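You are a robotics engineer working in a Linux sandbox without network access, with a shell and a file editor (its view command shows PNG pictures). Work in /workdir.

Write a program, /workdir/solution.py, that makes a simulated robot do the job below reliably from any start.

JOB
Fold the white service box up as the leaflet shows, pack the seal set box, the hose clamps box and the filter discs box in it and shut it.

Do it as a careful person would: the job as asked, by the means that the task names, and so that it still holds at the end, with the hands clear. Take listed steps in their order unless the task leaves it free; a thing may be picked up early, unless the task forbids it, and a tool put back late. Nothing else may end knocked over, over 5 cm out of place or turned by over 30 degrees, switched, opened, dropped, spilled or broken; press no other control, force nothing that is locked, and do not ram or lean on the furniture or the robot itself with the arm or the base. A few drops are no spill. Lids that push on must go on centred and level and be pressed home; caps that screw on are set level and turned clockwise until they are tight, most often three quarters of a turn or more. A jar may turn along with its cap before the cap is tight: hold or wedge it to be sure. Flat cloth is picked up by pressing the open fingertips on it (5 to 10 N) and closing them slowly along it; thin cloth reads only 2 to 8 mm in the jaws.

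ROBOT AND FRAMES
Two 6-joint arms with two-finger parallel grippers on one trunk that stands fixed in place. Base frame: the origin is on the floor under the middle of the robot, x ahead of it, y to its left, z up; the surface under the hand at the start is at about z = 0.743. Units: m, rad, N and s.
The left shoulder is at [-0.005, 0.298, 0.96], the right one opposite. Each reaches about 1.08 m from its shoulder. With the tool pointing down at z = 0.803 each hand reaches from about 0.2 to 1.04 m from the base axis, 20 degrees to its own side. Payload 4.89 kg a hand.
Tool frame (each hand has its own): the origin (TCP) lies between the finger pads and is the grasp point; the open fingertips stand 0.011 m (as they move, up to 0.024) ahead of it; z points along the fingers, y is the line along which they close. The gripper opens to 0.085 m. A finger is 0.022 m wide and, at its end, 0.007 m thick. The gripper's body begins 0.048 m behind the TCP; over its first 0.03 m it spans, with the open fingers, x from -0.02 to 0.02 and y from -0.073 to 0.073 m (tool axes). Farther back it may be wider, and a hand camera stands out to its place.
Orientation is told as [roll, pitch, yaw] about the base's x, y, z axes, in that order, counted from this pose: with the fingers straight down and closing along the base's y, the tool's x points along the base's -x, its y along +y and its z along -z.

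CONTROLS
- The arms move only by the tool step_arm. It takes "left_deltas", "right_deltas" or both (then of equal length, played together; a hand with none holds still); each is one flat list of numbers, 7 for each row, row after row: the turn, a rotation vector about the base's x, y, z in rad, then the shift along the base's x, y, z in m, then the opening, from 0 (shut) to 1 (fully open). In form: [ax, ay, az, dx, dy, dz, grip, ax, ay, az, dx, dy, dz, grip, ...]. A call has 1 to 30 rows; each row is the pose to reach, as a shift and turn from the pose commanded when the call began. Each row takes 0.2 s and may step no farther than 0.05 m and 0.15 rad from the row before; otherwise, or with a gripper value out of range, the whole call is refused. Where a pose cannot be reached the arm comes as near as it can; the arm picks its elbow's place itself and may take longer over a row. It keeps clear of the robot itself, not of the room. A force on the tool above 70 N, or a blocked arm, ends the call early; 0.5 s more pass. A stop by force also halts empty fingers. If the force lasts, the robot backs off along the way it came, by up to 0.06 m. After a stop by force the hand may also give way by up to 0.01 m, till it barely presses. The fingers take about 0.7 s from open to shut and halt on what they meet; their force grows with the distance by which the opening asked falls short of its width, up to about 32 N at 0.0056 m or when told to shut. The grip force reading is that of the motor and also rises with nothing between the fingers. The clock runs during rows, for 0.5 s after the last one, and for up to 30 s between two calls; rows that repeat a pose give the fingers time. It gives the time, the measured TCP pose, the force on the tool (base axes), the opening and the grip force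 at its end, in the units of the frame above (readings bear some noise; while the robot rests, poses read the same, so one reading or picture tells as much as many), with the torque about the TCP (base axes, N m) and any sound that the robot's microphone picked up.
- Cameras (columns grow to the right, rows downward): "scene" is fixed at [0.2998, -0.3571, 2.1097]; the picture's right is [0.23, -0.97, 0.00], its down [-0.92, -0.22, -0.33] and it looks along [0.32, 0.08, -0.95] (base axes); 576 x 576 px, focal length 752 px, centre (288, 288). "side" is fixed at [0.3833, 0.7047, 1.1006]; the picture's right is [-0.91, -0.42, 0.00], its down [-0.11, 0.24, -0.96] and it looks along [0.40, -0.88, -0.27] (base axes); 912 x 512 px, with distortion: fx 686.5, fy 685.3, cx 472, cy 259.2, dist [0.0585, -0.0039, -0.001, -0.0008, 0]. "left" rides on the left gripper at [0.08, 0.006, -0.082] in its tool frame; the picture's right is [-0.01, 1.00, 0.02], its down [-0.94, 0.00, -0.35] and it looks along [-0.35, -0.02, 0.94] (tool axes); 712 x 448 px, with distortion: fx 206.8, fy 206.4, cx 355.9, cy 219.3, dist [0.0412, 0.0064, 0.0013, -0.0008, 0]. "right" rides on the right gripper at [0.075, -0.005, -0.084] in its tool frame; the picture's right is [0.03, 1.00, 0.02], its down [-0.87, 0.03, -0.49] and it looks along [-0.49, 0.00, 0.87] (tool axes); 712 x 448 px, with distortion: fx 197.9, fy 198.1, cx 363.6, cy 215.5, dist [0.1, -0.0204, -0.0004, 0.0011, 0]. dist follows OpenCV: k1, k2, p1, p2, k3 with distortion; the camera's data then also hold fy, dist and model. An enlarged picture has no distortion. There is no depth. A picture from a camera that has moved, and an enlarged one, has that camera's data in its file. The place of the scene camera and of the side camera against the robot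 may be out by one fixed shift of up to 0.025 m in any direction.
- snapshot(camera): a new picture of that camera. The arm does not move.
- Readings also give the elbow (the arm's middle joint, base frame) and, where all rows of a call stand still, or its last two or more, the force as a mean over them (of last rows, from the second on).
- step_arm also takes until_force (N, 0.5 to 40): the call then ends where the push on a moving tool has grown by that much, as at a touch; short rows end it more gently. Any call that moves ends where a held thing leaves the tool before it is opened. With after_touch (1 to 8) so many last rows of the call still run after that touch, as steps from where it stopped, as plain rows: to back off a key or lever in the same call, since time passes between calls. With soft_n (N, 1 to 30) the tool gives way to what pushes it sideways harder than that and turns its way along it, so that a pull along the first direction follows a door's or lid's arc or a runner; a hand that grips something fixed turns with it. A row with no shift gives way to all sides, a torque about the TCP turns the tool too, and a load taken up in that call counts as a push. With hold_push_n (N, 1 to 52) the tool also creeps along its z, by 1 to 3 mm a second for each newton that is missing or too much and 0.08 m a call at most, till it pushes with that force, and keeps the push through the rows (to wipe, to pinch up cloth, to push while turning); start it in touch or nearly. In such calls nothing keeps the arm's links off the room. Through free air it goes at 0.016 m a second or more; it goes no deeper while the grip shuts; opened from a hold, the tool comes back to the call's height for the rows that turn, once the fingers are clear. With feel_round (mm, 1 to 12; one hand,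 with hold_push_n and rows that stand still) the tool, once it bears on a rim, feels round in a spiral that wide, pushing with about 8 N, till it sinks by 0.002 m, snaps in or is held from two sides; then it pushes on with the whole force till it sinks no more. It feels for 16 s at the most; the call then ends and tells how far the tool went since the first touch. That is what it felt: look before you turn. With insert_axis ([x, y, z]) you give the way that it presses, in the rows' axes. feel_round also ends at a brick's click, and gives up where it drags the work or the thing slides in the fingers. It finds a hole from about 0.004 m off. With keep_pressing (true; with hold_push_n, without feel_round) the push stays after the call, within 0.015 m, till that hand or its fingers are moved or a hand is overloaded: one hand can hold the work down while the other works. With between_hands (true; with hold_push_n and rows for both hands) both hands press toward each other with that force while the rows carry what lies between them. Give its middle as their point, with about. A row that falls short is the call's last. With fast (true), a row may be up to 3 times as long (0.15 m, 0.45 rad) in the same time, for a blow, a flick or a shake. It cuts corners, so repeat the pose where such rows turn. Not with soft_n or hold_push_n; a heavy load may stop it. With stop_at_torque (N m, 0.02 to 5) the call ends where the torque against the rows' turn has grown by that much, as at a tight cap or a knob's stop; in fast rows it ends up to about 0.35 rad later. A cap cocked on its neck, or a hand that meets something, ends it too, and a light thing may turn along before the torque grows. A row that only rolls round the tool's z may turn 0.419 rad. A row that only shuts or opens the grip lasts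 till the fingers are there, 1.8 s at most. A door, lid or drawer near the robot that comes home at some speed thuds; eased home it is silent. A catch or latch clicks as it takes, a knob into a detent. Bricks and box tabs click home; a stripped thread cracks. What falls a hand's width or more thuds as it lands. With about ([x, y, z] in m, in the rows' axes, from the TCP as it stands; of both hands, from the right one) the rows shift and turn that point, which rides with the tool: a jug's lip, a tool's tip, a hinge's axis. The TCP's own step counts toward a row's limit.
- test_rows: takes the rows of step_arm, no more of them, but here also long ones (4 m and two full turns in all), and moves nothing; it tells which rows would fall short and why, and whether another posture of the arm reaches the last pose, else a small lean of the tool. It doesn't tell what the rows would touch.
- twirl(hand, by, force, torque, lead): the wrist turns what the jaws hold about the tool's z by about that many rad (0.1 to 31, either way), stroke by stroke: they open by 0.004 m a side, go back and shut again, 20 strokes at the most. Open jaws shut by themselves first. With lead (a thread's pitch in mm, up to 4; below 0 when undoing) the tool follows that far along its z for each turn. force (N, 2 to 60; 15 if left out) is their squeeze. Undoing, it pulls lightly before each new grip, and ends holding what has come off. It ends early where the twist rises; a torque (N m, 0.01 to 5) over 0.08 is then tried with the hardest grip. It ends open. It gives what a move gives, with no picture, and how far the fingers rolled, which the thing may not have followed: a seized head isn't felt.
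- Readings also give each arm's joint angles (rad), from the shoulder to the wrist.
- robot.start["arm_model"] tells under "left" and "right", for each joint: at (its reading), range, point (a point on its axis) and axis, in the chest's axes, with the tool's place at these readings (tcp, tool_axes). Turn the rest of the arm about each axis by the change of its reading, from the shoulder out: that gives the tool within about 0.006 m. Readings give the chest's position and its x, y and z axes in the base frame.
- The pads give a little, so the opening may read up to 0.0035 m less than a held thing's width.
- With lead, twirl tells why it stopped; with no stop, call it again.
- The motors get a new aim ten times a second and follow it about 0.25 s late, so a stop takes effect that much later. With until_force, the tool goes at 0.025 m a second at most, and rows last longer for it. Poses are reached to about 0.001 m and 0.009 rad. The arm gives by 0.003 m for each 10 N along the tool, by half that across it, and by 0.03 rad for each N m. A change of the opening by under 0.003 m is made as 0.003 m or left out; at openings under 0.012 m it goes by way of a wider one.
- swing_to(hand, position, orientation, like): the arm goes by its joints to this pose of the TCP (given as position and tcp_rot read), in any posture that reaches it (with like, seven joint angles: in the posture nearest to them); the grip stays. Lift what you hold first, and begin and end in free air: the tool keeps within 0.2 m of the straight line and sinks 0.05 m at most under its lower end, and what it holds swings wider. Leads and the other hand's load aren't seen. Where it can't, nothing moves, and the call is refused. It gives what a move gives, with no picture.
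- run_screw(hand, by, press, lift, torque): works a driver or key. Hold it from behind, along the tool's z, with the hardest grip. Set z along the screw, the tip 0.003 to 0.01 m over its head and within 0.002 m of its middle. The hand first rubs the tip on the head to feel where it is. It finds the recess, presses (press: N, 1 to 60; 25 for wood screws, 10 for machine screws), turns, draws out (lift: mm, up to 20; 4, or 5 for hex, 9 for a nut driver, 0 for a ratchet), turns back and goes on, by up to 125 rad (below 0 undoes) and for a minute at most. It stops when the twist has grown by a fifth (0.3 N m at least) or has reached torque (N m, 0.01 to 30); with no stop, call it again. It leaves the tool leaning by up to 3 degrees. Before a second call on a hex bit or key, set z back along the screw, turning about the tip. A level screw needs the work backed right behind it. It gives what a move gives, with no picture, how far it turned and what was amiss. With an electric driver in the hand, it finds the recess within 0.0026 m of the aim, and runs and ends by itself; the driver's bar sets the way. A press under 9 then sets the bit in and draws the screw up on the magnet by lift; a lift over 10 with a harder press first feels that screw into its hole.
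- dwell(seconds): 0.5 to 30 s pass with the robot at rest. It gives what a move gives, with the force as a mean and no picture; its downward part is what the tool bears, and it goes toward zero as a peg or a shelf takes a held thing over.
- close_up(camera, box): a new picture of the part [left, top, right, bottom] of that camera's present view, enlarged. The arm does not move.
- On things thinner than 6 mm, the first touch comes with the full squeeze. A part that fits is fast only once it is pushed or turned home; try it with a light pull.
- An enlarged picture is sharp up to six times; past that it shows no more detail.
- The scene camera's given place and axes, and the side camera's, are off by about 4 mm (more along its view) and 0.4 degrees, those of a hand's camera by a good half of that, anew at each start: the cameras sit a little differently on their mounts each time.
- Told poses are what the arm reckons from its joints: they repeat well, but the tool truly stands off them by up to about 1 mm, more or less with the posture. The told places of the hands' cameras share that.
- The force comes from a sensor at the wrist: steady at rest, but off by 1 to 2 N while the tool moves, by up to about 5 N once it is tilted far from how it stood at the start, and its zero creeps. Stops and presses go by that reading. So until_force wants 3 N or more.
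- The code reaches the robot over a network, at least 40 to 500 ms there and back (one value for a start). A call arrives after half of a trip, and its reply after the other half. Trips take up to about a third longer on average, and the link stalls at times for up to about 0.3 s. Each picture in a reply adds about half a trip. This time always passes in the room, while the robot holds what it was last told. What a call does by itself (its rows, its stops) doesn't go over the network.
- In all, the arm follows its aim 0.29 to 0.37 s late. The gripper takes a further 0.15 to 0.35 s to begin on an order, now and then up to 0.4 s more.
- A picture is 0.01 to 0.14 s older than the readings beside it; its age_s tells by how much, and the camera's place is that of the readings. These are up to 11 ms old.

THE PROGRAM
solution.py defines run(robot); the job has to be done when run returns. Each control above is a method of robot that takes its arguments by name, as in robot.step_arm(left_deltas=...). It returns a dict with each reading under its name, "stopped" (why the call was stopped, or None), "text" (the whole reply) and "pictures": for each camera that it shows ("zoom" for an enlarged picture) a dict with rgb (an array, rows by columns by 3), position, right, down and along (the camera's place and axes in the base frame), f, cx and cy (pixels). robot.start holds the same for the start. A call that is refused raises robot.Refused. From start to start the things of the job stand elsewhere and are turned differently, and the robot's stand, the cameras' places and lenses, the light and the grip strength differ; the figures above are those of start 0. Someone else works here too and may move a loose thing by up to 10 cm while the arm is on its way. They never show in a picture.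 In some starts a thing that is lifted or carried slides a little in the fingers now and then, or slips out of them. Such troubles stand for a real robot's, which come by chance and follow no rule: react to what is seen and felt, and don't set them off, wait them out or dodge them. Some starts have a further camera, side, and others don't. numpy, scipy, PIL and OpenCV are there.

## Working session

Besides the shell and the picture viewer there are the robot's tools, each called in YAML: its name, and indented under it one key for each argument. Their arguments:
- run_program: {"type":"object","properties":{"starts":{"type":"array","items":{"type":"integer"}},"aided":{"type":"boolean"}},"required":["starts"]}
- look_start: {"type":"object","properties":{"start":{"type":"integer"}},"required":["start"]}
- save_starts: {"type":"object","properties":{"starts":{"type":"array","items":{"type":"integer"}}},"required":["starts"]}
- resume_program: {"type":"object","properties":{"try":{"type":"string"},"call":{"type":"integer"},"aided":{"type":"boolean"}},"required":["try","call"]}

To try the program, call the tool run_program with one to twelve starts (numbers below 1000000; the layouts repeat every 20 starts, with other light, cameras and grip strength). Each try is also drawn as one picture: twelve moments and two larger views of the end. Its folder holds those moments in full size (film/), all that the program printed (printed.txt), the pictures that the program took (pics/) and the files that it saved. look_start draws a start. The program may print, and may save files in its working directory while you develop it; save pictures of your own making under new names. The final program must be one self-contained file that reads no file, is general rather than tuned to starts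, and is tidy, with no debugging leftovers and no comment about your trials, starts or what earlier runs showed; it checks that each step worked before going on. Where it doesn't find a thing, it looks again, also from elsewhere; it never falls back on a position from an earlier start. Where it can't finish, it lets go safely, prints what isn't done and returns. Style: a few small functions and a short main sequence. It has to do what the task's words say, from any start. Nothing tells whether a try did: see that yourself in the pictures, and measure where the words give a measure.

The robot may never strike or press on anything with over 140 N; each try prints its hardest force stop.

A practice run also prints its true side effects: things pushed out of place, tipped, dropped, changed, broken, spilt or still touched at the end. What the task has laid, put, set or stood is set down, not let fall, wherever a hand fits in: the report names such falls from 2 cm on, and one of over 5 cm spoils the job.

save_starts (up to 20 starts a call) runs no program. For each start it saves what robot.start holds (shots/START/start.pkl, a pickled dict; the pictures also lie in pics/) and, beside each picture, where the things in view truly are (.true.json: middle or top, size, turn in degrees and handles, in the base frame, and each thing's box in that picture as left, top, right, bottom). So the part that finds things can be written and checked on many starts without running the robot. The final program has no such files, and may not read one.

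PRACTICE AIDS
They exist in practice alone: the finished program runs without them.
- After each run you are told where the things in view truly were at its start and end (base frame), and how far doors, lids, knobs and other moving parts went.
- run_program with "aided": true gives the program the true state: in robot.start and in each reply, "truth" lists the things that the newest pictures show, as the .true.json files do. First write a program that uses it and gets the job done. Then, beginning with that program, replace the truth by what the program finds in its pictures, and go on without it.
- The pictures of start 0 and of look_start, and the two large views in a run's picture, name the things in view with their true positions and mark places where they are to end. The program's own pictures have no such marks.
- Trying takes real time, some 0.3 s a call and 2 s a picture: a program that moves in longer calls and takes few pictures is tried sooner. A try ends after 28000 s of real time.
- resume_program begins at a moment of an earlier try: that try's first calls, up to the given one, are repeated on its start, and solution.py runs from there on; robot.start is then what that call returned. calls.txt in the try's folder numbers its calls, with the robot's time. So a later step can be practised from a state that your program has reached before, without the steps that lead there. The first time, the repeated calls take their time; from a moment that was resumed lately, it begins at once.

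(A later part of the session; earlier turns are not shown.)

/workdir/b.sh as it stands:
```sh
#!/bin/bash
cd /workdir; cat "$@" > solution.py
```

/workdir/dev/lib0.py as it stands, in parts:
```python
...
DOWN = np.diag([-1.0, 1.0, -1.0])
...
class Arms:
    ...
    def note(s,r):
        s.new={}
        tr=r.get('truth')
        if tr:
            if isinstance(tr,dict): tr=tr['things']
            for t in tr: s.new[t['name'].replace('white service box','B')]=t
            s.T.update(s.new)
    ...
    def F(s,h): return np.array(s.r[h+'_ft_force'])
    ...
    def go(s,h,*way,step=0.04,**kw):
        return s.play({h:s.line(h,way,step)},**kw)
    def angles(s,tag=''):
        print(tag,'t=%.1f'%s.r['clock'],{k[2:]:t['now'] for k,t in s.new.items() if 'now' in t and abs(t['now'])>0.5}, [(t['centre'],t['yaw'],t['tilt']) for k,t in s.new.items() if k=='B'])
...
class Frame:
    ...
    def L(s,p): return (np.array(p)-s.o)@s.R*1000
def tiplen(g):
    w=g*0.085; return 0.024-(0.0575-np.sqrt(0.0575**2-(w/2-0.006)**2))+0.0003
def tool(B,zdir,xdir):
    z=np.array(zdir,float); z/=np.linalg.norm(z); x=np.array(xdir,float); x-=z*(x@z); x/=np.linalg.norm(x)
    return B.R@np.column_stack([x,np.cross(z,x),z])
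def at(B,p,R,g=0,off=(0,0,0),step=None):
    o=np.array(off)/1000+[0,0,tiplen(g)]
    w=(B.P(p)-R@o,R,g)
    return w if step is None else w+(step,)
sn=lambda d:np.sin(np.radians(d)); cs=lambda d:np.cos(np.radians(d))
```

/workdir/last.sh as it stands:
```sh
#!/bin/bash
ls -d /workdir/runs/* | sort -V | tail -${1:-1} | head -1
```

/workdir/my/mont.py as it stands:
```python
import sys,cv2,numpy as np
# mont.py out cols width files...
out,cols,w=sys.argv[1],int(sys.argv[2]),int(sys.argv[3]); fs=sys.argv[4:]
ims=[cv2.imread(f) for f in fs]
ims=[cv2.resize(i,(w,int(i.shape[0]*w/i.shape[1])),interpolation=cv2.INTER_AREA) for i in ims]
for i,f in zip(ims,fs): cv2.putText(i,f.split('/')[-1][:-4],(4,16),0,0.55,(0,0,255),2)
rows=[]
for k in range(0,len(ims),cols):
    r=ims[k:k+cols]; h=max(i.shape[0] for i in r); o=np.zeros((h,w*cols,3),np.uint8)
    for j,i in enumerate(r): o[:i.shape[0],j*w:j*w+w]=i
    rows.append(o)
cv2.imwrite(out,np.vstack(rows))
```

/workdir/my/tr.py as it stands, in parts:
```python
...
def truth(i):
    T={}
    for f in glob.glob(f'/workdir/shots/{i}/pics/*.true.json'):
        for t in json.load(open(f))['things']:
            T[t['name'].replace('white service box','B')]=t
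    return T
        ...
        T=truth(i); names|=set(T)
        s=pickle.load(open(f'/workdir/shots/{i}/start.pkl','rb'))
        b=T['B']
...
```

resume_program:
  try: "009_start16"
  call: 42
  aided: true

```text
start 16: the program ran to its end; ended at 87 s after 12 calls; force stops 0; side effects: kit pack is still touched; picture: runs/010_start16/film.png
truly, at the start (base frame, m): white service box middle [0.553, 0.049, 0.75], turned 5.0 degrees; seal set box middle [0.832, -0.101, 0.756], turned 94.0 degrees; white service box inside top [0.553, 0.051, 0.751], turned 5.0 degrees; hose clamps box middle [0.688, -0.185, 0.757], turned 161.0 degrees; filter discs box middle [0.582, -0.233, 0.757], turned 113.0 degrees; white service box back wall middle [0.543, 0.158, 0.75], turned to -0.0 degrees (shut 90.0, open 0.0); white service box right back ear middle [0.667, 0.163, 0.75], turned to 0.0 degrees (shut 90.0, open 0.0); white service box left back ear middle [0.42, 0.14, 0.75], turned to 0.0 degrees (shut 90.0, open 0.0); white service box lid middle [0.533, 0.262, 0.75], turned to -0.0 degrees (shut 90.0, open 0.0); white service box right side middle [0.676, 0.061, 0.75], turned to -0.0 degrees (shut 90.0, open 0.0); white service box left side middle [0.429, 0.038, 0.75], turned to -0.0 degrees (shut 90.0, open 0.0); white service box inner wall middle [0.569, -0.13, 0.75], turned to -0.0 degrees (shut 90.0, open 0.0); white service box right lid wing middle [0.644, 0.275, 0.75], turned to 0.0 degrees (shut 90.0, open 0.0); white service box left lid wing middle [0.422, 0.255, 0.75], turned to 0.0 degrees (shut 90.0, open 0.0); white service box front wall middle [0.563, -0.059, 0.75], turned to -0.0 degrees (shut 90.0, open 0.0);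 white service box wall top middle [0.566, -0.095, 0.75], turned to -0.0 degrees (shut 90.0, open 0.0)
truly, at the end (base frame, m): white service box middle [0.554, 0.044, 0.75], turned 5.0 degrees; seal set box middle [0.832, -0.101, 0.756], turned 94.0 degrees; white service box inside top [0.554, 0.046, 0.751], turned 5.0 degrees; hose clamps box middle [0.69, -0.186, 0.757], turned 161.0 degrees; filter discs box middle [0.582, -0.233, 0.757], turned 113.0 degrees; white service box back wall middle [0.545, 0.153, 0.75], turned to 0.0 degrees (shut 90.0, open 0.0); white service box right side middle [0.676, 0.054, 0.758], turned to 15.7 degrees (shut 90.0, open 0.0); white service box right front ear middle [0.685, -0.048, 0.758], turned to -0.0 degrees (shut 90.0, open 0.0); white service box left back ear middle [0.422, 0.136, 0.75], turned to 0.0 degrees (shut 90.0, open 0.0); white service box left side middle [0.43, 0.034, 0.75], turned to 0.0 degrees (shut 90.0, open 0.0); white service box lid middle [0.536, 0.257, 0.75], turned to -0.0 degrees (shut 90.0, open 0.0); white service box right back ear middle [0.668, 0.157, 0.758], turned to 0.0 degrees (shut 90.0, open 0.0); white service box front wall middle [0.563, -0.065, 0.75], turned to -0.0 degrees (shut 90.0, open 0.0); white service box left lid wing middle [0.425, 0.251, 0.75], turned to 0.0 degrees (shut 90.0, open 0.0); white service box wall top middle [0.566, -0.1, 0.75], turned to 0.0 degrees (shut 90.0, open 0.0); white service box left front ear middle [0.439, -0.068, 0.75], turned to -0.0 degrees (shut 90.0, open 0.0)
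truly, parts that move: white service box back wall turns from 90 (shut) to 0 (open) degrees: -0 at the start, -0 to -0 on the way, 0 at the end; white service box right back ear turns from 90 (shut) to 0 (open) degrees: 0 at the start, 0 to 0 on the way, 0 at the end; white service box left back ear turns from 90 (shut) to 0 (open) degrees: 0 at the start, 0 to 0 on the way, 0 at the end; white service box lid turns from 90 (shut) to 0 (open) degrees: -0 at the start, -0 to -0 on the way, -0 at the end; white service box right side turns from 90 (shut) to 0 (open) degrees: -0 at the start, -0 to 20.8 on the way, 15.7 at the end; white service box left side turns from 90 (shut) to 0 (open) degrees: -0 at the start, -0 to -0 on the way, 0 at the end; white service box inner wall turns from 90 (shut) to 0 (open) degrees: -0 at the start, -0 to -0 on the way, -0 at the end; white service box right lid wing turns from 90 (shut) to 0 (open) degrees: 0 at the start, 0 to 0 on the way, 0 at the end
```

```bash
cd /workdir && d=$(./last.sh); grep -v '^ *$' $d/printed.txt; python3 my/mont.py my/a.png 2 600 $d/pics/*zoom.png
```

```text
{'name': 'white service box', 'centre': [0.554, 0.044, 0.75], 'size': [0.183, 0.153, 0.003], 'yaw': 5.0, 'tilt': 0, 'foot_top_z': [0.748, 0.751]}
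s FR [-1.5 -1.9  0.2] [154.2 -34.6  13.2]  t=73.3 {'right side': 9.2} [([0.554, 0.044, 0.75], 5.0, 0)]
160 FR [-1.3 -2.   0.6] [154.2 -34.6  13.3]  t=74.9 {'right side': 9.3} [([0.554, 0.044, 0.75], 5.0, 0)]
155 FR [-0.7 -1.5  0.9] [148.4 -34.3  12.8]  t=76.1 {'right side': 7.4} [([0.554, 0.044, 0.75], 5.0, 0)]
150 FR [-0.9 -1.5  1. ] [143.9 -34.   13.1]  t=77.3 {'right side': 8.3} [([0.554, 0.044, 0.75], 5.0, 0)]
145 FR [-0.6 -1.9  0.1] [139.4 -33.9  13.4]  t=78.5 {'right side': 9.2} [([0.554, 0.044, 0.75], 5.0, 0)]
10 FR [ 0.  -0.8  0.4] [135.4 -34.2  15. ]  t=80.2 {'right side': 11.8} [([0.554, 0.044, 0.75], 5.0, 0)]
20 FR [-1.3 -1.  -0.8] [133.6 -34.5  23.3]  t=81.6 {'right side': 15.7} [([0.554, 0.044, 0.75], 5.0, 0)]
30 FR [-1.1 -1.4 -0.6] [131.1 -34.3  31.5]  t=83.0 {'right side': 15.7} [([0.554, 0.044, 0.75], 5.0, 0)]
45 FR [-1.3 -0.7  0.1] [123.6 -34.3  42.4]  t=84.5 {'right side': 15.7} [([0.554, 0.044, 0.75], 5.0, 0)]
60 FR [-0.6 -1.5 -0.1] [113.4 -34.2  51.1]  t=86.1 {'right side': 15.7} [([0.554, 0.044, 0.75], 5.0, 0)]
```

```bash
cd /workdir && cat > dev/e2.py <<'E'
def run(robot):
    A=Arms(robot); A.note(robot.snapshot(camera='scene')); A.note(robot.snapshot(camera='right')); B=Frame(A)
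    def meas(g,off):
        R=Rot.from_euler('xyz',A.r['right_tcp_rot']).as_matrix()@DOWN
        return B.L(np.array(A.r['right_position'])+R@(np.array(off)/1000+[0,0,tiplen(g)]))
    def rep(tag): 
        print(tag,'FR',A.F('right')@B.R,meas(g,off),(A.r['stopped'] or '')[:50],end=''); A.angles('')
    def RR(t): return tool(B,[-sn(t),0,-cs(t)],[0,-1,0])
    R=RR(20); g=0.9
    sg=np.sign((B.R.T@R[:,1])[0]); off=(0,sg*42.5*g,0)
    arc=lambda a,r=54: at(B,(91.5+r*cs(a)+1.5*sn(a),-32,1.5+r*sn(a)-1.5*cs(a)),R,g,off)
    A.go('right',at(B,(160,-32,40),R,g,off),at(B,(160,-32,12),R,g,off),step=0.008); rep('s')
    a0=15
    for a in (60,75,90,100,110,120,130,140,150):
        A.go('right',*[arc(x) for x in np.linspace(a0,a,10)],step=0.008); rep(a); a0=a-55
        A.go('right',*[arc(x) for x in np.linspace(a,a0,10)]); rep('   back')
        if a in (90,120):
            for k in (3,20):
                A.r=robot.dwell(seconds=k); A.note(A.r); rep('   wait')
    A.go('right',at(B,(250,-32,100),RR(40),g,off)); print(A.r['text'][-400:],A.r['stopped'],[k for k in A.r])
    print(' '*2600)
E
./b.sh dev/lib0.py dev/e2.py; sed -n 33,37p runs/008_start16/calls.txt
```

```text
33 59.1 s step_arm
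34 60.9 s step_arm
35 61.3 s snapshot
36 61.9 s close_up
37 65.8 s step_arm
```

resume_program:
  try: "008_start16"
  call: 37
  aided: true

```text
start 16: the program ran to its end; ended at 175 s after 26 calls; force stops 0; side effects: kit pack is still touched; picture: runs/011_start16/film.png
truly, at the start (base frame, m): white service box middle [0.553, 0.049, 0.75], turned 5.0 degrees; seal set box middle [0.832, -0.101, 0.756], turned 94.0 degrees; white service box inside top [0.553, 0.051, 0.751], turned 5.0 degrees; hose clamps box middle [0.688, -0.185, 0.757], turned 161.0 degrees; filter discs box middle [0.582, -0.233, 0.757], turned 113.0 degrees; white service box back wall middle [0.543, 0.158, 0.75], turned to -0.0 degrees (shut 90.0, open 0.0); white service box right back ear middle [0.667, 0.163, 0.75], turned to 0.0 degrees (shut 90.0, open 0.0); white service box left back ear middle [0.42, 0.14, 0.75], turned to 0.0 degrees (shut 90.0, open 0.0); white service box lid middle [0.533, 0.262, 0.75], turned to -0.0 degrees (shut 90.0, open 0.0); white service box right side middle [0.676, 0.061, 0.75], turned to -0.0 degrees (shut 90.0, open 0.0); white service box left side middle [0.429, 0.038, 0.75], turned to -0.0 degrees (shut 90.0, open 0.0); white service box inner wall middle [0.569, -0.13, 0.75], turned to -0.0 degrees (shut 90.0, open 0.0); white service box right lid wing middle [0.644, 0.275, 0.75], turned to 0.0 degrees (shut 90.0, open 0.0); white service box left lid wing middle [0.422, 0.255, 0.75], turned to 0.0 degrees (shut 90.0, open 0.0); white service box front wall middle [0.563, -0.059, 0.75], turned to -0.0 degrees (shut 90.0, open 0.0); white service box wall top middle [0.566, -0.095, 0.75], turned to -0.0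 degrees (shut 90.0, open 0.0)
truly, at the end (base frame, m): white service box middle [0.553, 0.044, 0.75], turned 4.0 degrees; seal set box middle [0.832, -0.101, 0.756], turned 94.0 degrees; white service box inside top [0.553, 0.045, 0.751], turned 4.0 degrees; hose clamps box middle [0.69, -0.186, 0.757], turned 161.0 degrees; filter discs box middle [0.582, -0.233, 0.757], turned 113.0 degrees; white service box back wall middle [0.545, 0.153, 0.75], turned to 0.0 degrees (shut 90.0, open 0.0); white service box right side middle [0.65, 0.051, 0.782], turned to 78.7 degrees (shut 90.0, open 0.0); white service box left back ear middle [0.422, 0.137, 0.75], turned to 0.5 degrees (shut 90.0, open 0.0); white service box right front ear middle [0.66, -0.052, 0.781], turned to -4.0 degrees (shut 90.0, open 0.0); white service box left side middle [0.429, 0.035, 0.75], turned to 0.0 degrees (shut 90.0, open 0.0); white service box right back ear middle [0.645, 0.153, 0.781], turned to -4.0 degrees (shut 90.0, open 0.0); white service box lid middle [0.538, 0.256, 0.75], turned to -0.0 degrees (shut 90.0, open 0.0); white service box left lid wing middle [0.426, 0.252, 0.75], turned to 0.0 degrees (shut 90.0, open 0.0); white service box front wall middle [0.561, -0.065, 0.75], turned to -0.0 degrees (shut 90.0, open 0.0); white service box left front ear middle [0.436, -0.067, 0.75], turned to -0.0 degrees (shut 90.0, open 0.0); white service box right lid wing middle [0.649, 0.268, 0.75], turned to 0.0 degrees (shut 90.0, open 0.0)
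truly, parts that move: white service box back wall turns from 90 (shut) to 0 (open) degrees: -0 at the start, -0 to 0.5 on the way, 0 at the end; white service box right back ear turns from 90 (shut) to 0 (open) degrees: 0 at the start, -13.1 to 0 on the way, -4 at the end; white service box left back ear turns from 90 (shut) to 0 (open) degrees: 0 at the start, 0 to 0.5 on the way, 0.5 at the end; white service box lid turns from 90 (shut) to 0 (open) degrees: -0 at the start, -0 to -0 on the way, -0 at the end; white service box right side turns from 90 (shut) to 0 (open) degrees: -0 at the start, -0 to 141.9 on the way, 78.7 at the end; white service box left side turns from 90 (shut) to 0 (open) degrees: -0 at the start, -0 to -0 on the way, 0 at the end; white service box inner wall turns from 90 (shut) to 0 (open) degrees: -0 at the start, -0 to -0 on the way, -0 at the end; white service box right lid wing turns from 90 (shut) to 0 (open) degrees: 0 at the start, 0 to 0 on the way, 0 at the end
```

```bash
cd /workdir && d=$(./last.sh); grep -v '^ *$' $d/printed.txt | sed 's/\[(\[0.55.*//'
```

```text
s FR [-0.6 -1.8  0.4] [159.2 -32.1  12.3]  t=69.2 {'right side': 20.8} 
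60 FR [ 1.9 -2.4 -1.5] [119.8 -32.6  47.3]  t=72.6 {'right side': 61.6} 
   back FR [-1.3 -1.2  0. ] [144.7 -32.7   4.5]  t=75.6 {'right side': 29.2} 
75 FR [ 2.2 -2.1 -3.5] [106.9 -32.5  52.8]  t=78.6 {'right side': 74.5} 
   back FR [-0.9 -1.2  0.2] [142.9 -32.1  18.9]  t=81.6 {'right side': 36.1} 
90 FR [ 1.9 -1.4 -1.6] [ 92.9 -32.3  55.1]  t=84.5 {'right side': 89.5} 
   back FR [-1.2 -1.3 -0.1] [136.3 -32.1  31.4]  t=87.5 {'right side': 44.2} 
   wait FR [-1.4 -1.2 -0.1] [136.3 -32.1  31.4]  t=91.3 {'right side': 44.2} 
   wait FR [-1.4 -1.   0.3] [136.2 -32.1  31.4]  t=112.2 {'right side': 44.2} 
100 FR [ 2.2 -0.5 -2. ] [ 83.1 -32.2  54.8]  t=115.2 {'right side': 99.4} 
   back FR [-0.1 -0.5  0.4] [130.3 -32.4  38.8]  t=118.2 {'right side': 50.0} 
110 FR [ 2.2 -1.5 -1.4] [ 74.2 -32.   52.8]  t=121.2 {'right side': 109.0} 
   back FR [-1.1 -1.3 -0.2] [122.9 -32.8  44.6]  t=124.1 {'right side': 58.0} 
120 FR [ 1.5 -0.5  0.8] [ 66.  -31.7  49.4]  t=127.1 {'right side': 118.2} 
   back FR [-1.2 -1.4 -0.5] [115.2 -32.2  49.3]  t=130.1 {'right side': 66.0} 
   wait FR [-1.1 -1.3 -0.7] [115.2 -32.1  49.3]  t=134.0 {'right side': 66.0} 
   wait FR [-1.  -1.  -0.9] [115.2 -32.1  49.3]  t=154.8 {'right side': 66.0} 
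130 FR [0.5 0.9 1.5] [ 58.4 -32.2  44.4]  t=157.9 {'right side': 127.8} 
   back FR [-0.5 -1.7 -0.4] [106.4 -32.3  52.9]  t=160.8 {'right side': 75.2} 
140 FR [3.4 0.2 3.7] [ 52.2 -31.8  39.1]  t=163.8 {'right side': 136.4, 'right front ear': -3.0, 'right back ear': -3.0} 
   back FR [-0.8 -0.6  0.1] [ 97.1 -32.6  54.6]  t=166.9 {'right side': 84.8, 'right front ear': -1.2, 'right back ear': -1.2} 
150 FR [4.7 0.2 7.5] [ 48.4 -31.8  34.9]  t=169.9 {'right side': 141.9, 'right front ear': -13.2, 'right back ear': -13.1} 
   back FR [-0.6 -1.2  0.3] [ 87.8 -32.4  55.1]  t=172.8 {'right side': 94.5, 'right front ear': -4.0, 'right back ear': -4.0} 
.344, 0.0, 0.072, 0.895, 1.415, -1.318]
right_elbow: [0.4421, -0.259, 1.0562]
right hand out of reach, approached as far as the arm can: row 3 (row 3: joint 3 at its end (1 is at the shoulder); short by 0.007 m and 0.017 rad)
right joints allow a turn about the tool's z of: [4.363, -1.745]
chest position: [-0.0003, 0.0, 0.9599]
chest axes: [[1.0, 0.0, 0.0003], [0.0, 1.0, 0.0], [-0.0003, 0.0, 1.0]] None ['stopped', 'text', 'clock', 'left_position', 'left_tcp_rot', 'left_ft_force', 'left_still pressing with', 'left_ft_torque', 'left_width', 'left_gripper_force', 'left_joint angles', 'left_elbow', 'right_position', 'right_tcp_rot', 'right_ft_force', 'right_ft_torque', 'right_width', 'right_gripper_force', 'right_joint angles', 'right_elbow', 'right hand out of reach, approached as far as the arm can', "right joints allow a turn about the tool's z of", 'chest position', 'chest axes', 'truth', 'pictures']
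```

```bash
cd /workdir
cat > my/cam.py <<'E'
import numpy as np,cv2,pickle,json
def project(c,P):
    d=np.asarray(P,float)-c['position']; z=d@np.array(c['along']); x=d@np.array(c['right'])/z; y=d@np.array(c['down'])/z
    if c.get('dist') is not None:
        k1,k2,p1,p2,k3=c['dist']; r=x*x+y*y; f=1+k1*r+k2*r*r+k3*r**3
        x,y=x*f+2*p1*x*y+p2*(r+2*x*x), y*f+p1*(r+2*y*y)+2*p2*x*y
    return np.stack([c['cx']+c['f']*x,c['cy']+c.get('fy',c['f'])*y],-1)
def load(f):
    c=json.load(open(f[:-4]+'.json')); c['rgb']=cv2.imread(f)[:,:,::-1].copy()
    for k in ('position','right','down','along'): c[k]=np.array(c[k])
    return c
def sample(c,P):
    uv=project(c,P).astype(np.float32)-0.5
    return cv2.remap(c['rgb'],uv[...,0],uv[...,1],cv2.INTER_CUBIC)
E
python3 - <<'E'
import sys; sys.path.insert(0,'/workdir/my')
from cam import *; from tr import truth
ims=[]
for i in range(20):
    s=pickle.load(open(f'/workdir/shots/{i}/start.pkl','rb')); z=truth(i)['B']['centre'][2]
    X,Y=np.meshgrid(np.arange(1.2,0.2,-0.004),np.arange(0.75,-0.85,-0.004),indexing='ij')
    im=sample(s['pictures']['scene'],np.stack([X,Y,X*0+z],-1))
    for y in (0.42,-0.42): cv2.circle(im,(int((0.75-y)/0.004),int((1.2-0.06)/0.004)),int(0.9/0.004),(255,0,0),1)
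    cv2.putText(im,str(i),(5,25),0,0.8,(255,255,0),2); ims.append(im)
cv2.imwrite('/workdir/my/a.png',np.vstack([np.hstack(ims[k:k+4]) for k in range(0,20,4)])[:,:,::-1])
c=load('/workdir/runs/002_start0/pics/006_zoom.png'); b=truth(0)['B']; a=np.radians(-31.7)
R=np.array([[np.cos(a),-np.sin(a),0],[np.sin(a),np.cos(a),0],[0,0,1]])
k=2.6
X,Y=np.meshgrid(np.arange(-180,180,1/k),np.arange(-240,360,1/k),indexing='ij')
im=sample(c,np.stack([X,Y,X*0+1.5],-1)@R.T/1000+b['centre'])
for v in range(-240,360,20):
    u=int((v+240)*k); im[:,u]=im[:,u]*0.8; cv2.putText(im,str(v),(u-10,12),0,0.4,(0,0,255),1)
for v in range(-180,180,20):
    u=int((v+180)*k); im[u]=im[u]*0.8; cv2.putText(im,str(v),(0,u+4),0,0.4,(0,0,255),1)
cv2.imwrite('/workdir/my/b.png',im[:,:,::-1])
for i in range(20):
    t=truth(i).get('leaflet')
    if t: print(i,t['centre'],t['size'],t['yaw'],t.get('foot_top_z'))
E
```

```text
4 [0.812, 0.465, 0.881] [0.42, 0.193, 0.265] -72.0 [0.748, 1.013]
```

View /workdir/my/a.png

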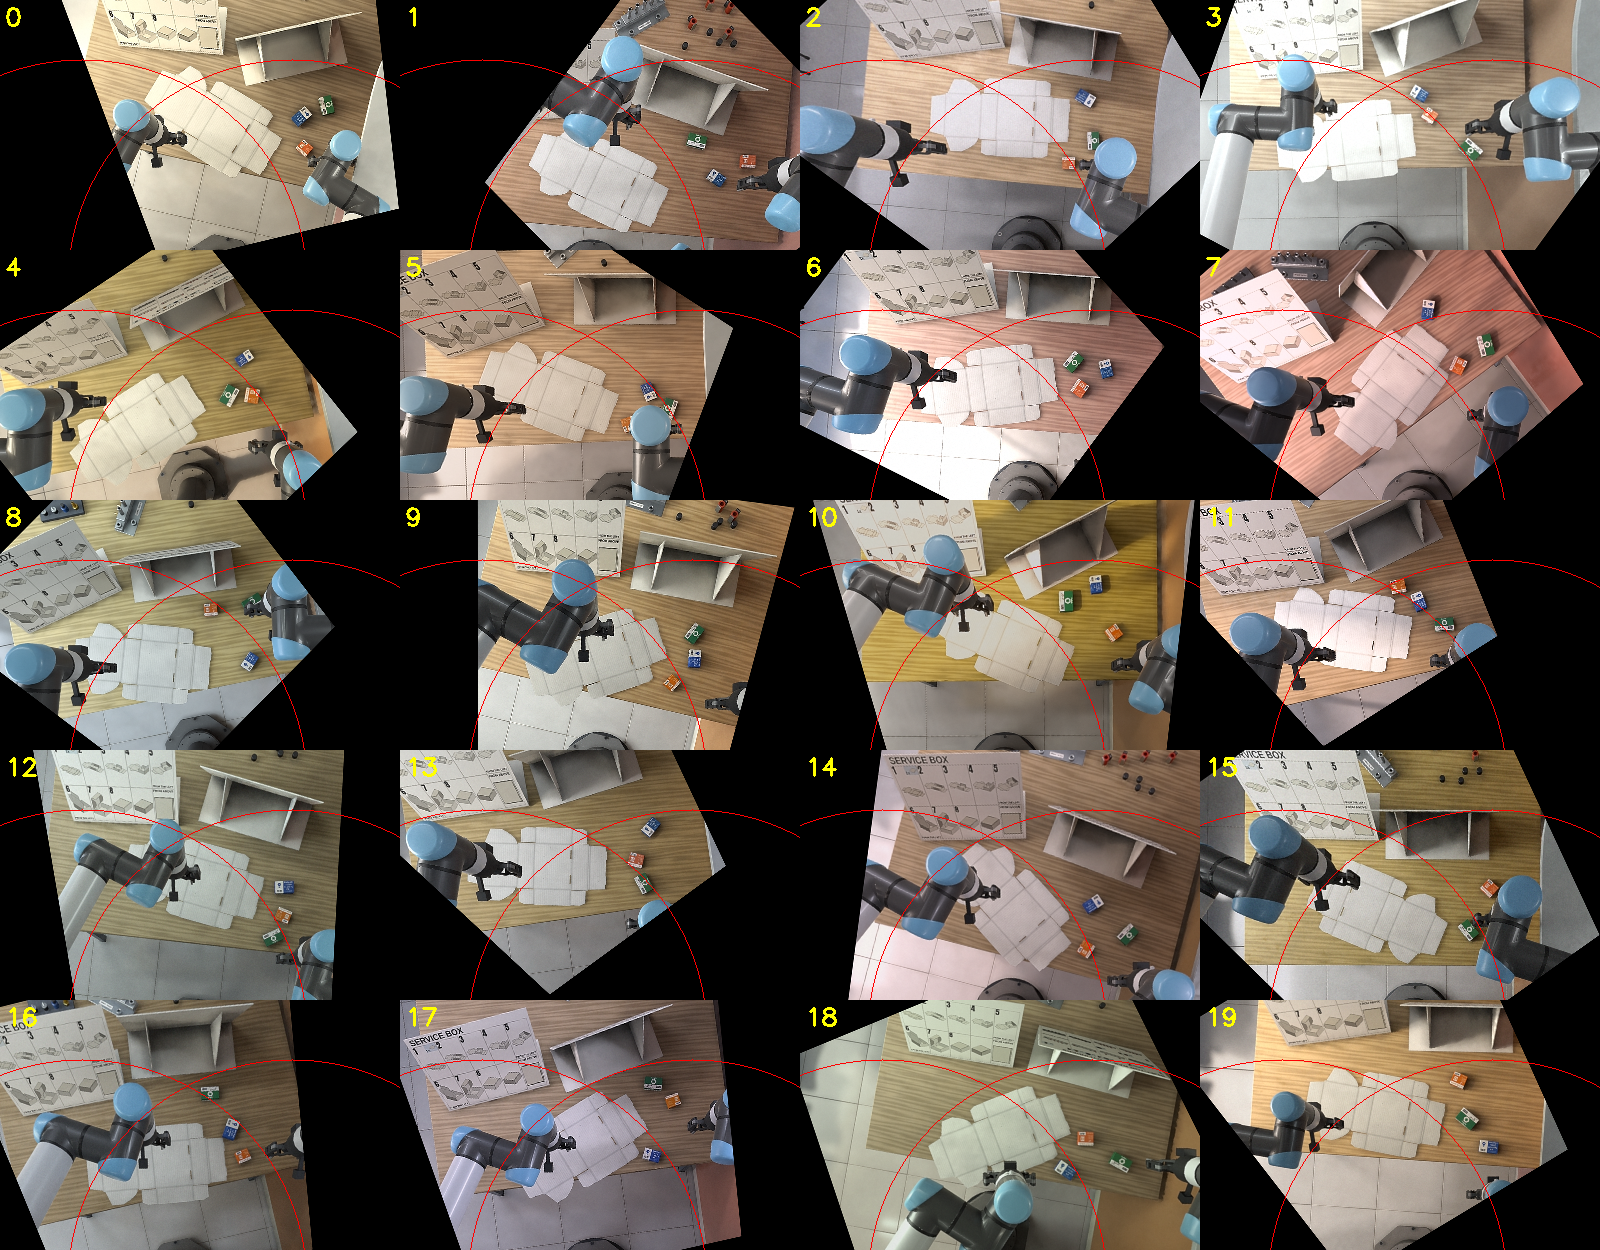

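View /workdir/my/b.png

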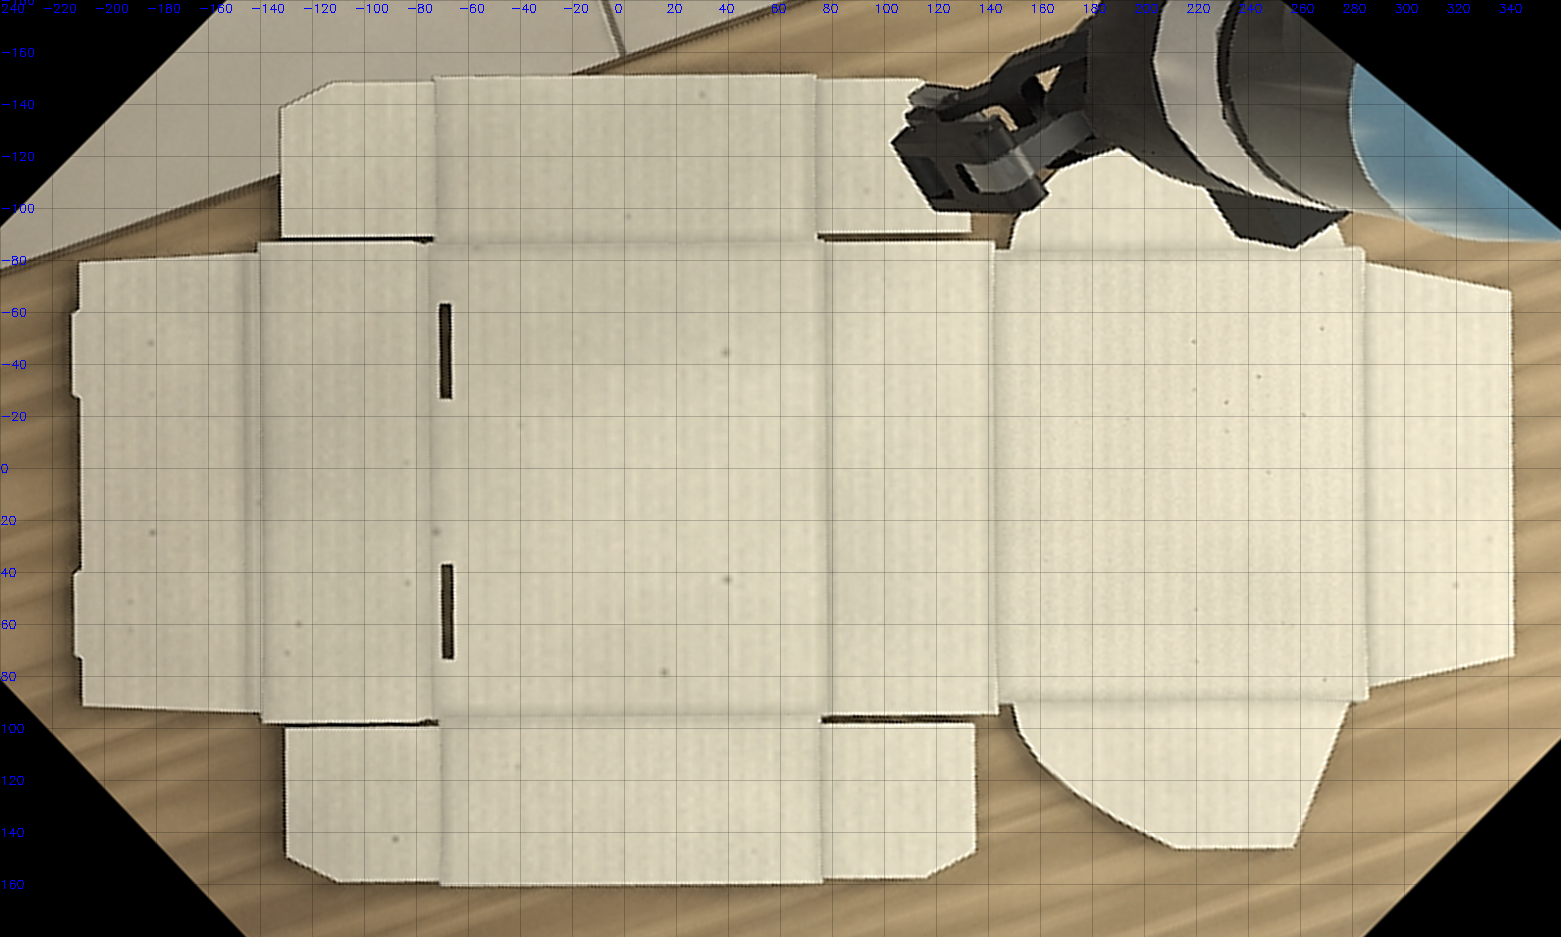

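```bash
cd /workdir
cat > dev/e2.py <<'E'
def run(robot):
    A=Arms(robot); A.note(robot.snapshot(camera='scene')); A.note(robot.snapshot(camera='right')); B=Frame(A)
    def rep(tag): 
        print(tag,'FR',A.F('right')@B.R,(A.r['stopped'] or '')[:50],[ (k,v) for k,v in A.r.items() if 'sound' in k or 'heard' in k],end=''); A.angles('')
    def RR(t): return tool(B,[-sn(t),0,-cs(t)],[0,-1,0])
    R=RR(20); g=0.9
    sg=np.sign((B.R.T@R[:,1])[0]); off=(0,sg*42.5*g,0)
    arc=lambda a,r=54: at(B,(91.5+r*cs(a)+1.5*sn(a),-32,1.5+r*sn(a)-1.5*cs(a)),R,g,off)
    A.go('right',at(B,(160,-32,40),R,g,off),at(B,(160,-32,12),R,g,off),step=0.008); rep('s')
    cur=[15]
    def to(a,tag=''):
        A.go('right',*[arc(x) for x in np.linspace(cur[0],a,10)],step=0.01); rep(str(a)+tag); cur[0]=a
    for k in range(3): to(130); to(50,' back')
    to(130); A.r=robot.dwell(seconds=30); A.note(A.r); rep('held'); to(50,' back')
    for a in (135,140,145,150,160,170):
        to(a); to(55,' back')
    print(' '*2600)
E
./b.sh dev/lib0.py dev/e2.py
```

```text
(no output)
```

resume_program:
  try: "008_start16"
  call: 37
  aided: true

```text
start 16: the program ran to its end; ended at 169 s after 24 calls; force stops 0; side effects: kit pack is still touched; picture: runs/012_start16/film.png
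truly, at the start (base frame, m): white service box middle [0.553, 0.049, 0.75], turned 5.0 degrees; seal set box middle [0.832, -0.101, 0.756], turned 94.0 degrees; white service box inside top [0.553, 0.051, 0.751], turned 5.0 degrees; hose clamps box middle [0.688, -0.185, 0.757], turned 161.0 degrees; filter discs box middle [0.582, -0.233, 0.757], turned 113.0 degrees; white service box back wall middle [0.543, 0.158, 0.75], turned to -0.0 degrees (shut 90.0, open 0.0); white service box right back ear middle [0.667, 0.163, 0.75], turned to 0.0 degrees (shut 90.0, open 0.0); white service box left back ear middle [0.42, 0.14, 0.75], turned to 0.0 degrees (shut 90.0, open 0.0); white service box lid middle [0.533, 0.262, 0.75], turned to -0.0 degrees (shut 90.0, open 0.0); white service box right side middle [0.676, 0.061, 0.75], turned to -0.0 degrees (shut 90.0, open 0.0); white service box left side middle [0.429, 0.038, 0.75], turned to -0.0 degrees (shut 90.0, open 0.0); white service box inner wall middle [0.569, -0.13, 0.75], turned to -0.0 degrees (shut 90.0, open 0.0); white service box right lid wing middle [0.644, 0.275, 0.75], turned to 0.0 degrees (shut 90.0, open 0.0); white service box left lid wing middle [0.422, 0.255, 0.75], turned to 0.0 degrees (shut 90.0, open 0.0); white service box front wall middle [0.563, -0.059, 0.75], turned to -0.0 degrees (shut 90.0, open 0.0); white service box wall top middle [0.566, -0.095, 0.75], turned to -0.0 degrees (shut 90.0, open 0.0)
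truly, at the end (base frame, m): white service box middle [0.551, 0.043, 0.75], turned 3.0 degrees; seal set box middle [0.832, -0.101, 0.756], turned 94.0 degrees; white service box inside top [0.551, 0.045, 0.751], turned 3.0 degrees; hose clamps box middle [0.69, -0.186, 0.757], turned 161.0 degrees; filter discs box middle [0.582, -0.233, 0.757], turned 113.0 degrees; white service box right side middle [0.643, 0.048, 0.782], turned to 89.0 degrees (shut 90.0, open 0.0); white service box back wall middle [0.545, 0.152, 0.75], turned to 0.2 degrees (shut 90.0, open 0.0); white service box right front ear middle [0.664, -0.049, 0.782], turned to -32.5 degrees (shut 90.0, open 0.0); white service box left back ear middle [0.421, 0.139, 0.75], turned to 0.0 degrees (shut 90.0, open 0.0); white service box left side middle [0.427, 0.036, 0.75], turned to 0.0 degrees (shut 90.0, open 0.0); white service box right back ear middle [0.653, 0.147, 0.782], turned to -32.5 degrees (shut 90.0, open 0.0); white service box front wall middle [0.557, -0.066, 0.75], turned to 0.1 degrees (shut 90.0, open 0.0); white service box lid middle [0.539, 0.256, 0.75], turned to -0.2 degrees (shut 90.0, open 0.0); white service box wall top middle [0.559, -0.102, 0.75], turned to 0.0 degrees (shut 90.0, open 0.0); white service box left lid wing middle [0.427, 0.253, 0.75], turned to 0.0 degrees (shut 90.0, open 0.0); white service box inner wall middle [0.561, -0.137, 0.75], turned to 0.0 degrees (shut 90.0, open 0.0)
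truly, parts that move: white service box back wall turns from 90 (shut) to 0 (open) degrees: -0 at the start, -0 to 0.2 on the way, 0.2 at the end; white service box right back ear turns from 90 (shut) to 0 (open) degrees: 0 at the start, -53.3 to 0 on the way, -32.5 at the end; white service box left back ear turns from 90 (shut) to 0 (open) degrees: 0 at the start, 0 to 0 on the way, 0 at the end; white service box lid turns from 90 (shut) to 0 (open) degrees: -0 at the start, -0.2 to -0 on the way, -0.2 at the end; white service box right side turns from 90 (shut) to 0 (open) degrees: -0 at the start, -0 to 154.6 on the way, 89 at the end; white service box left side turns from 90 (shut) to 0 (open) degrees: -0 at the start, -0 to -0 on the way, 0 at the end; white service box inner wall turns from 90 (shut) to 0 (open) degrees: -0 at the start, -0 to -0 on the way, 0 at the end; white service box right lid wing turns from 90 (shut) to 0 (open) degrees: 0 at the start, 0 to 0 on the way, 0 at the end
```

```bash
cd /workdir; d=$(./last.sh); grep -v '^ *$' $d/printed.txt | sed 's/\[(\[0.55.*//'
```

```text
s FR [-0.6 -1.8  0.4]  [] t=69.2 {'right side': 20.8} 
130 FR [ 0.9 -2.3  1.9]  [] t=74.2 {'right side': 128.3} 
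50 back FR [-1.2 -1.7  0.1]  [] t=77.2 {'right side': 65.8} 
130 FR [2.6 0.1 0.3]  [] t=80.2 {'right side': 128.3} 
50 back FR [-0.6 -1.8 -0.4]  [] t=83.3 {'right side': 69.6} 
130 FR [ 1.9 -1.1 -0.2]  [] t=86.3 {'right side': 128.8} 
50 back FR [-1.4 -0.8 -0.1]  [] t=89.2 {'right side': 71.9} 
130 FR [ 1.5 -0.8  0.6]  [] t=92.2 {'right side': 128.8} 
held FR [ 0.6 -1.3  1.5]  [] t=123.0 {'right side': 129.1} 
50 back FR [-0.7 -1.5 -0.1]  [] t=126.0 {'right side': 76.4} 
135 FR [2.1 0.4 0.7]  [] t=129.0 {'right side': 134.0} 
55 back FR [-0.7 -0.5  0.5]  [] t=132.0 {'right side': 77.6} 
140 FR [4.6 0.3 1.9]  [] t=135.0 {'right side': 136.5, 'right front ear': -3.1, 'right back ear': -3.0} 
55 back FR [-0.5 -1.1  0. ]  [] t=137.9 {'right side': 78.9, 'right front ear': -1.1, 'right back ear': -1.1} 
145 FR [3.1 0.2 6.9]  [] t=141.0 {'right side': 139.5, 'right front ear': -7.8, 'right back ear': -7.7} 
55 back FR [-1.3 -0.9  0.3]  [] t=144.0 {'right side': 80.6, 'right front ear': -1.1, 'right back ear': -1.1} 
150 FR [5.9 0.8 9.3]  [] t=146.9 {'right side': 142.1, 'right front ear': -13.2, 'right back ear': -13.1} 
55 back FR [-1.6 -1.7  1. ]  [] t=149.9 {'right side': 82.3, 'right front ear': -4.4, 'right back ear': -4.4} 
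160 FR [10.  -0.5 13.3]  [] t=154.7 {'right side': 147.5, 'right front ear': -27.5, 'right back ear': -27.5} 
55 back FR [-0.7 -0.9  0.2]  [] t=159.5 {'right side': 85.1, 'right front ear': -15.6, 'right back ear': -15.6} 
170 FR [10.2 -0.4 10.6]  [] t=164.3 {'right side': 154.6, 'right front ear': -53.4, 'right back ear': -53.3} 
55 back FR [-1.2 -0.9 -0.2]  [] t=169.1 {'right side': 89.0, 'right front ear': -32.5, 'right back ear': -32.5} 
```

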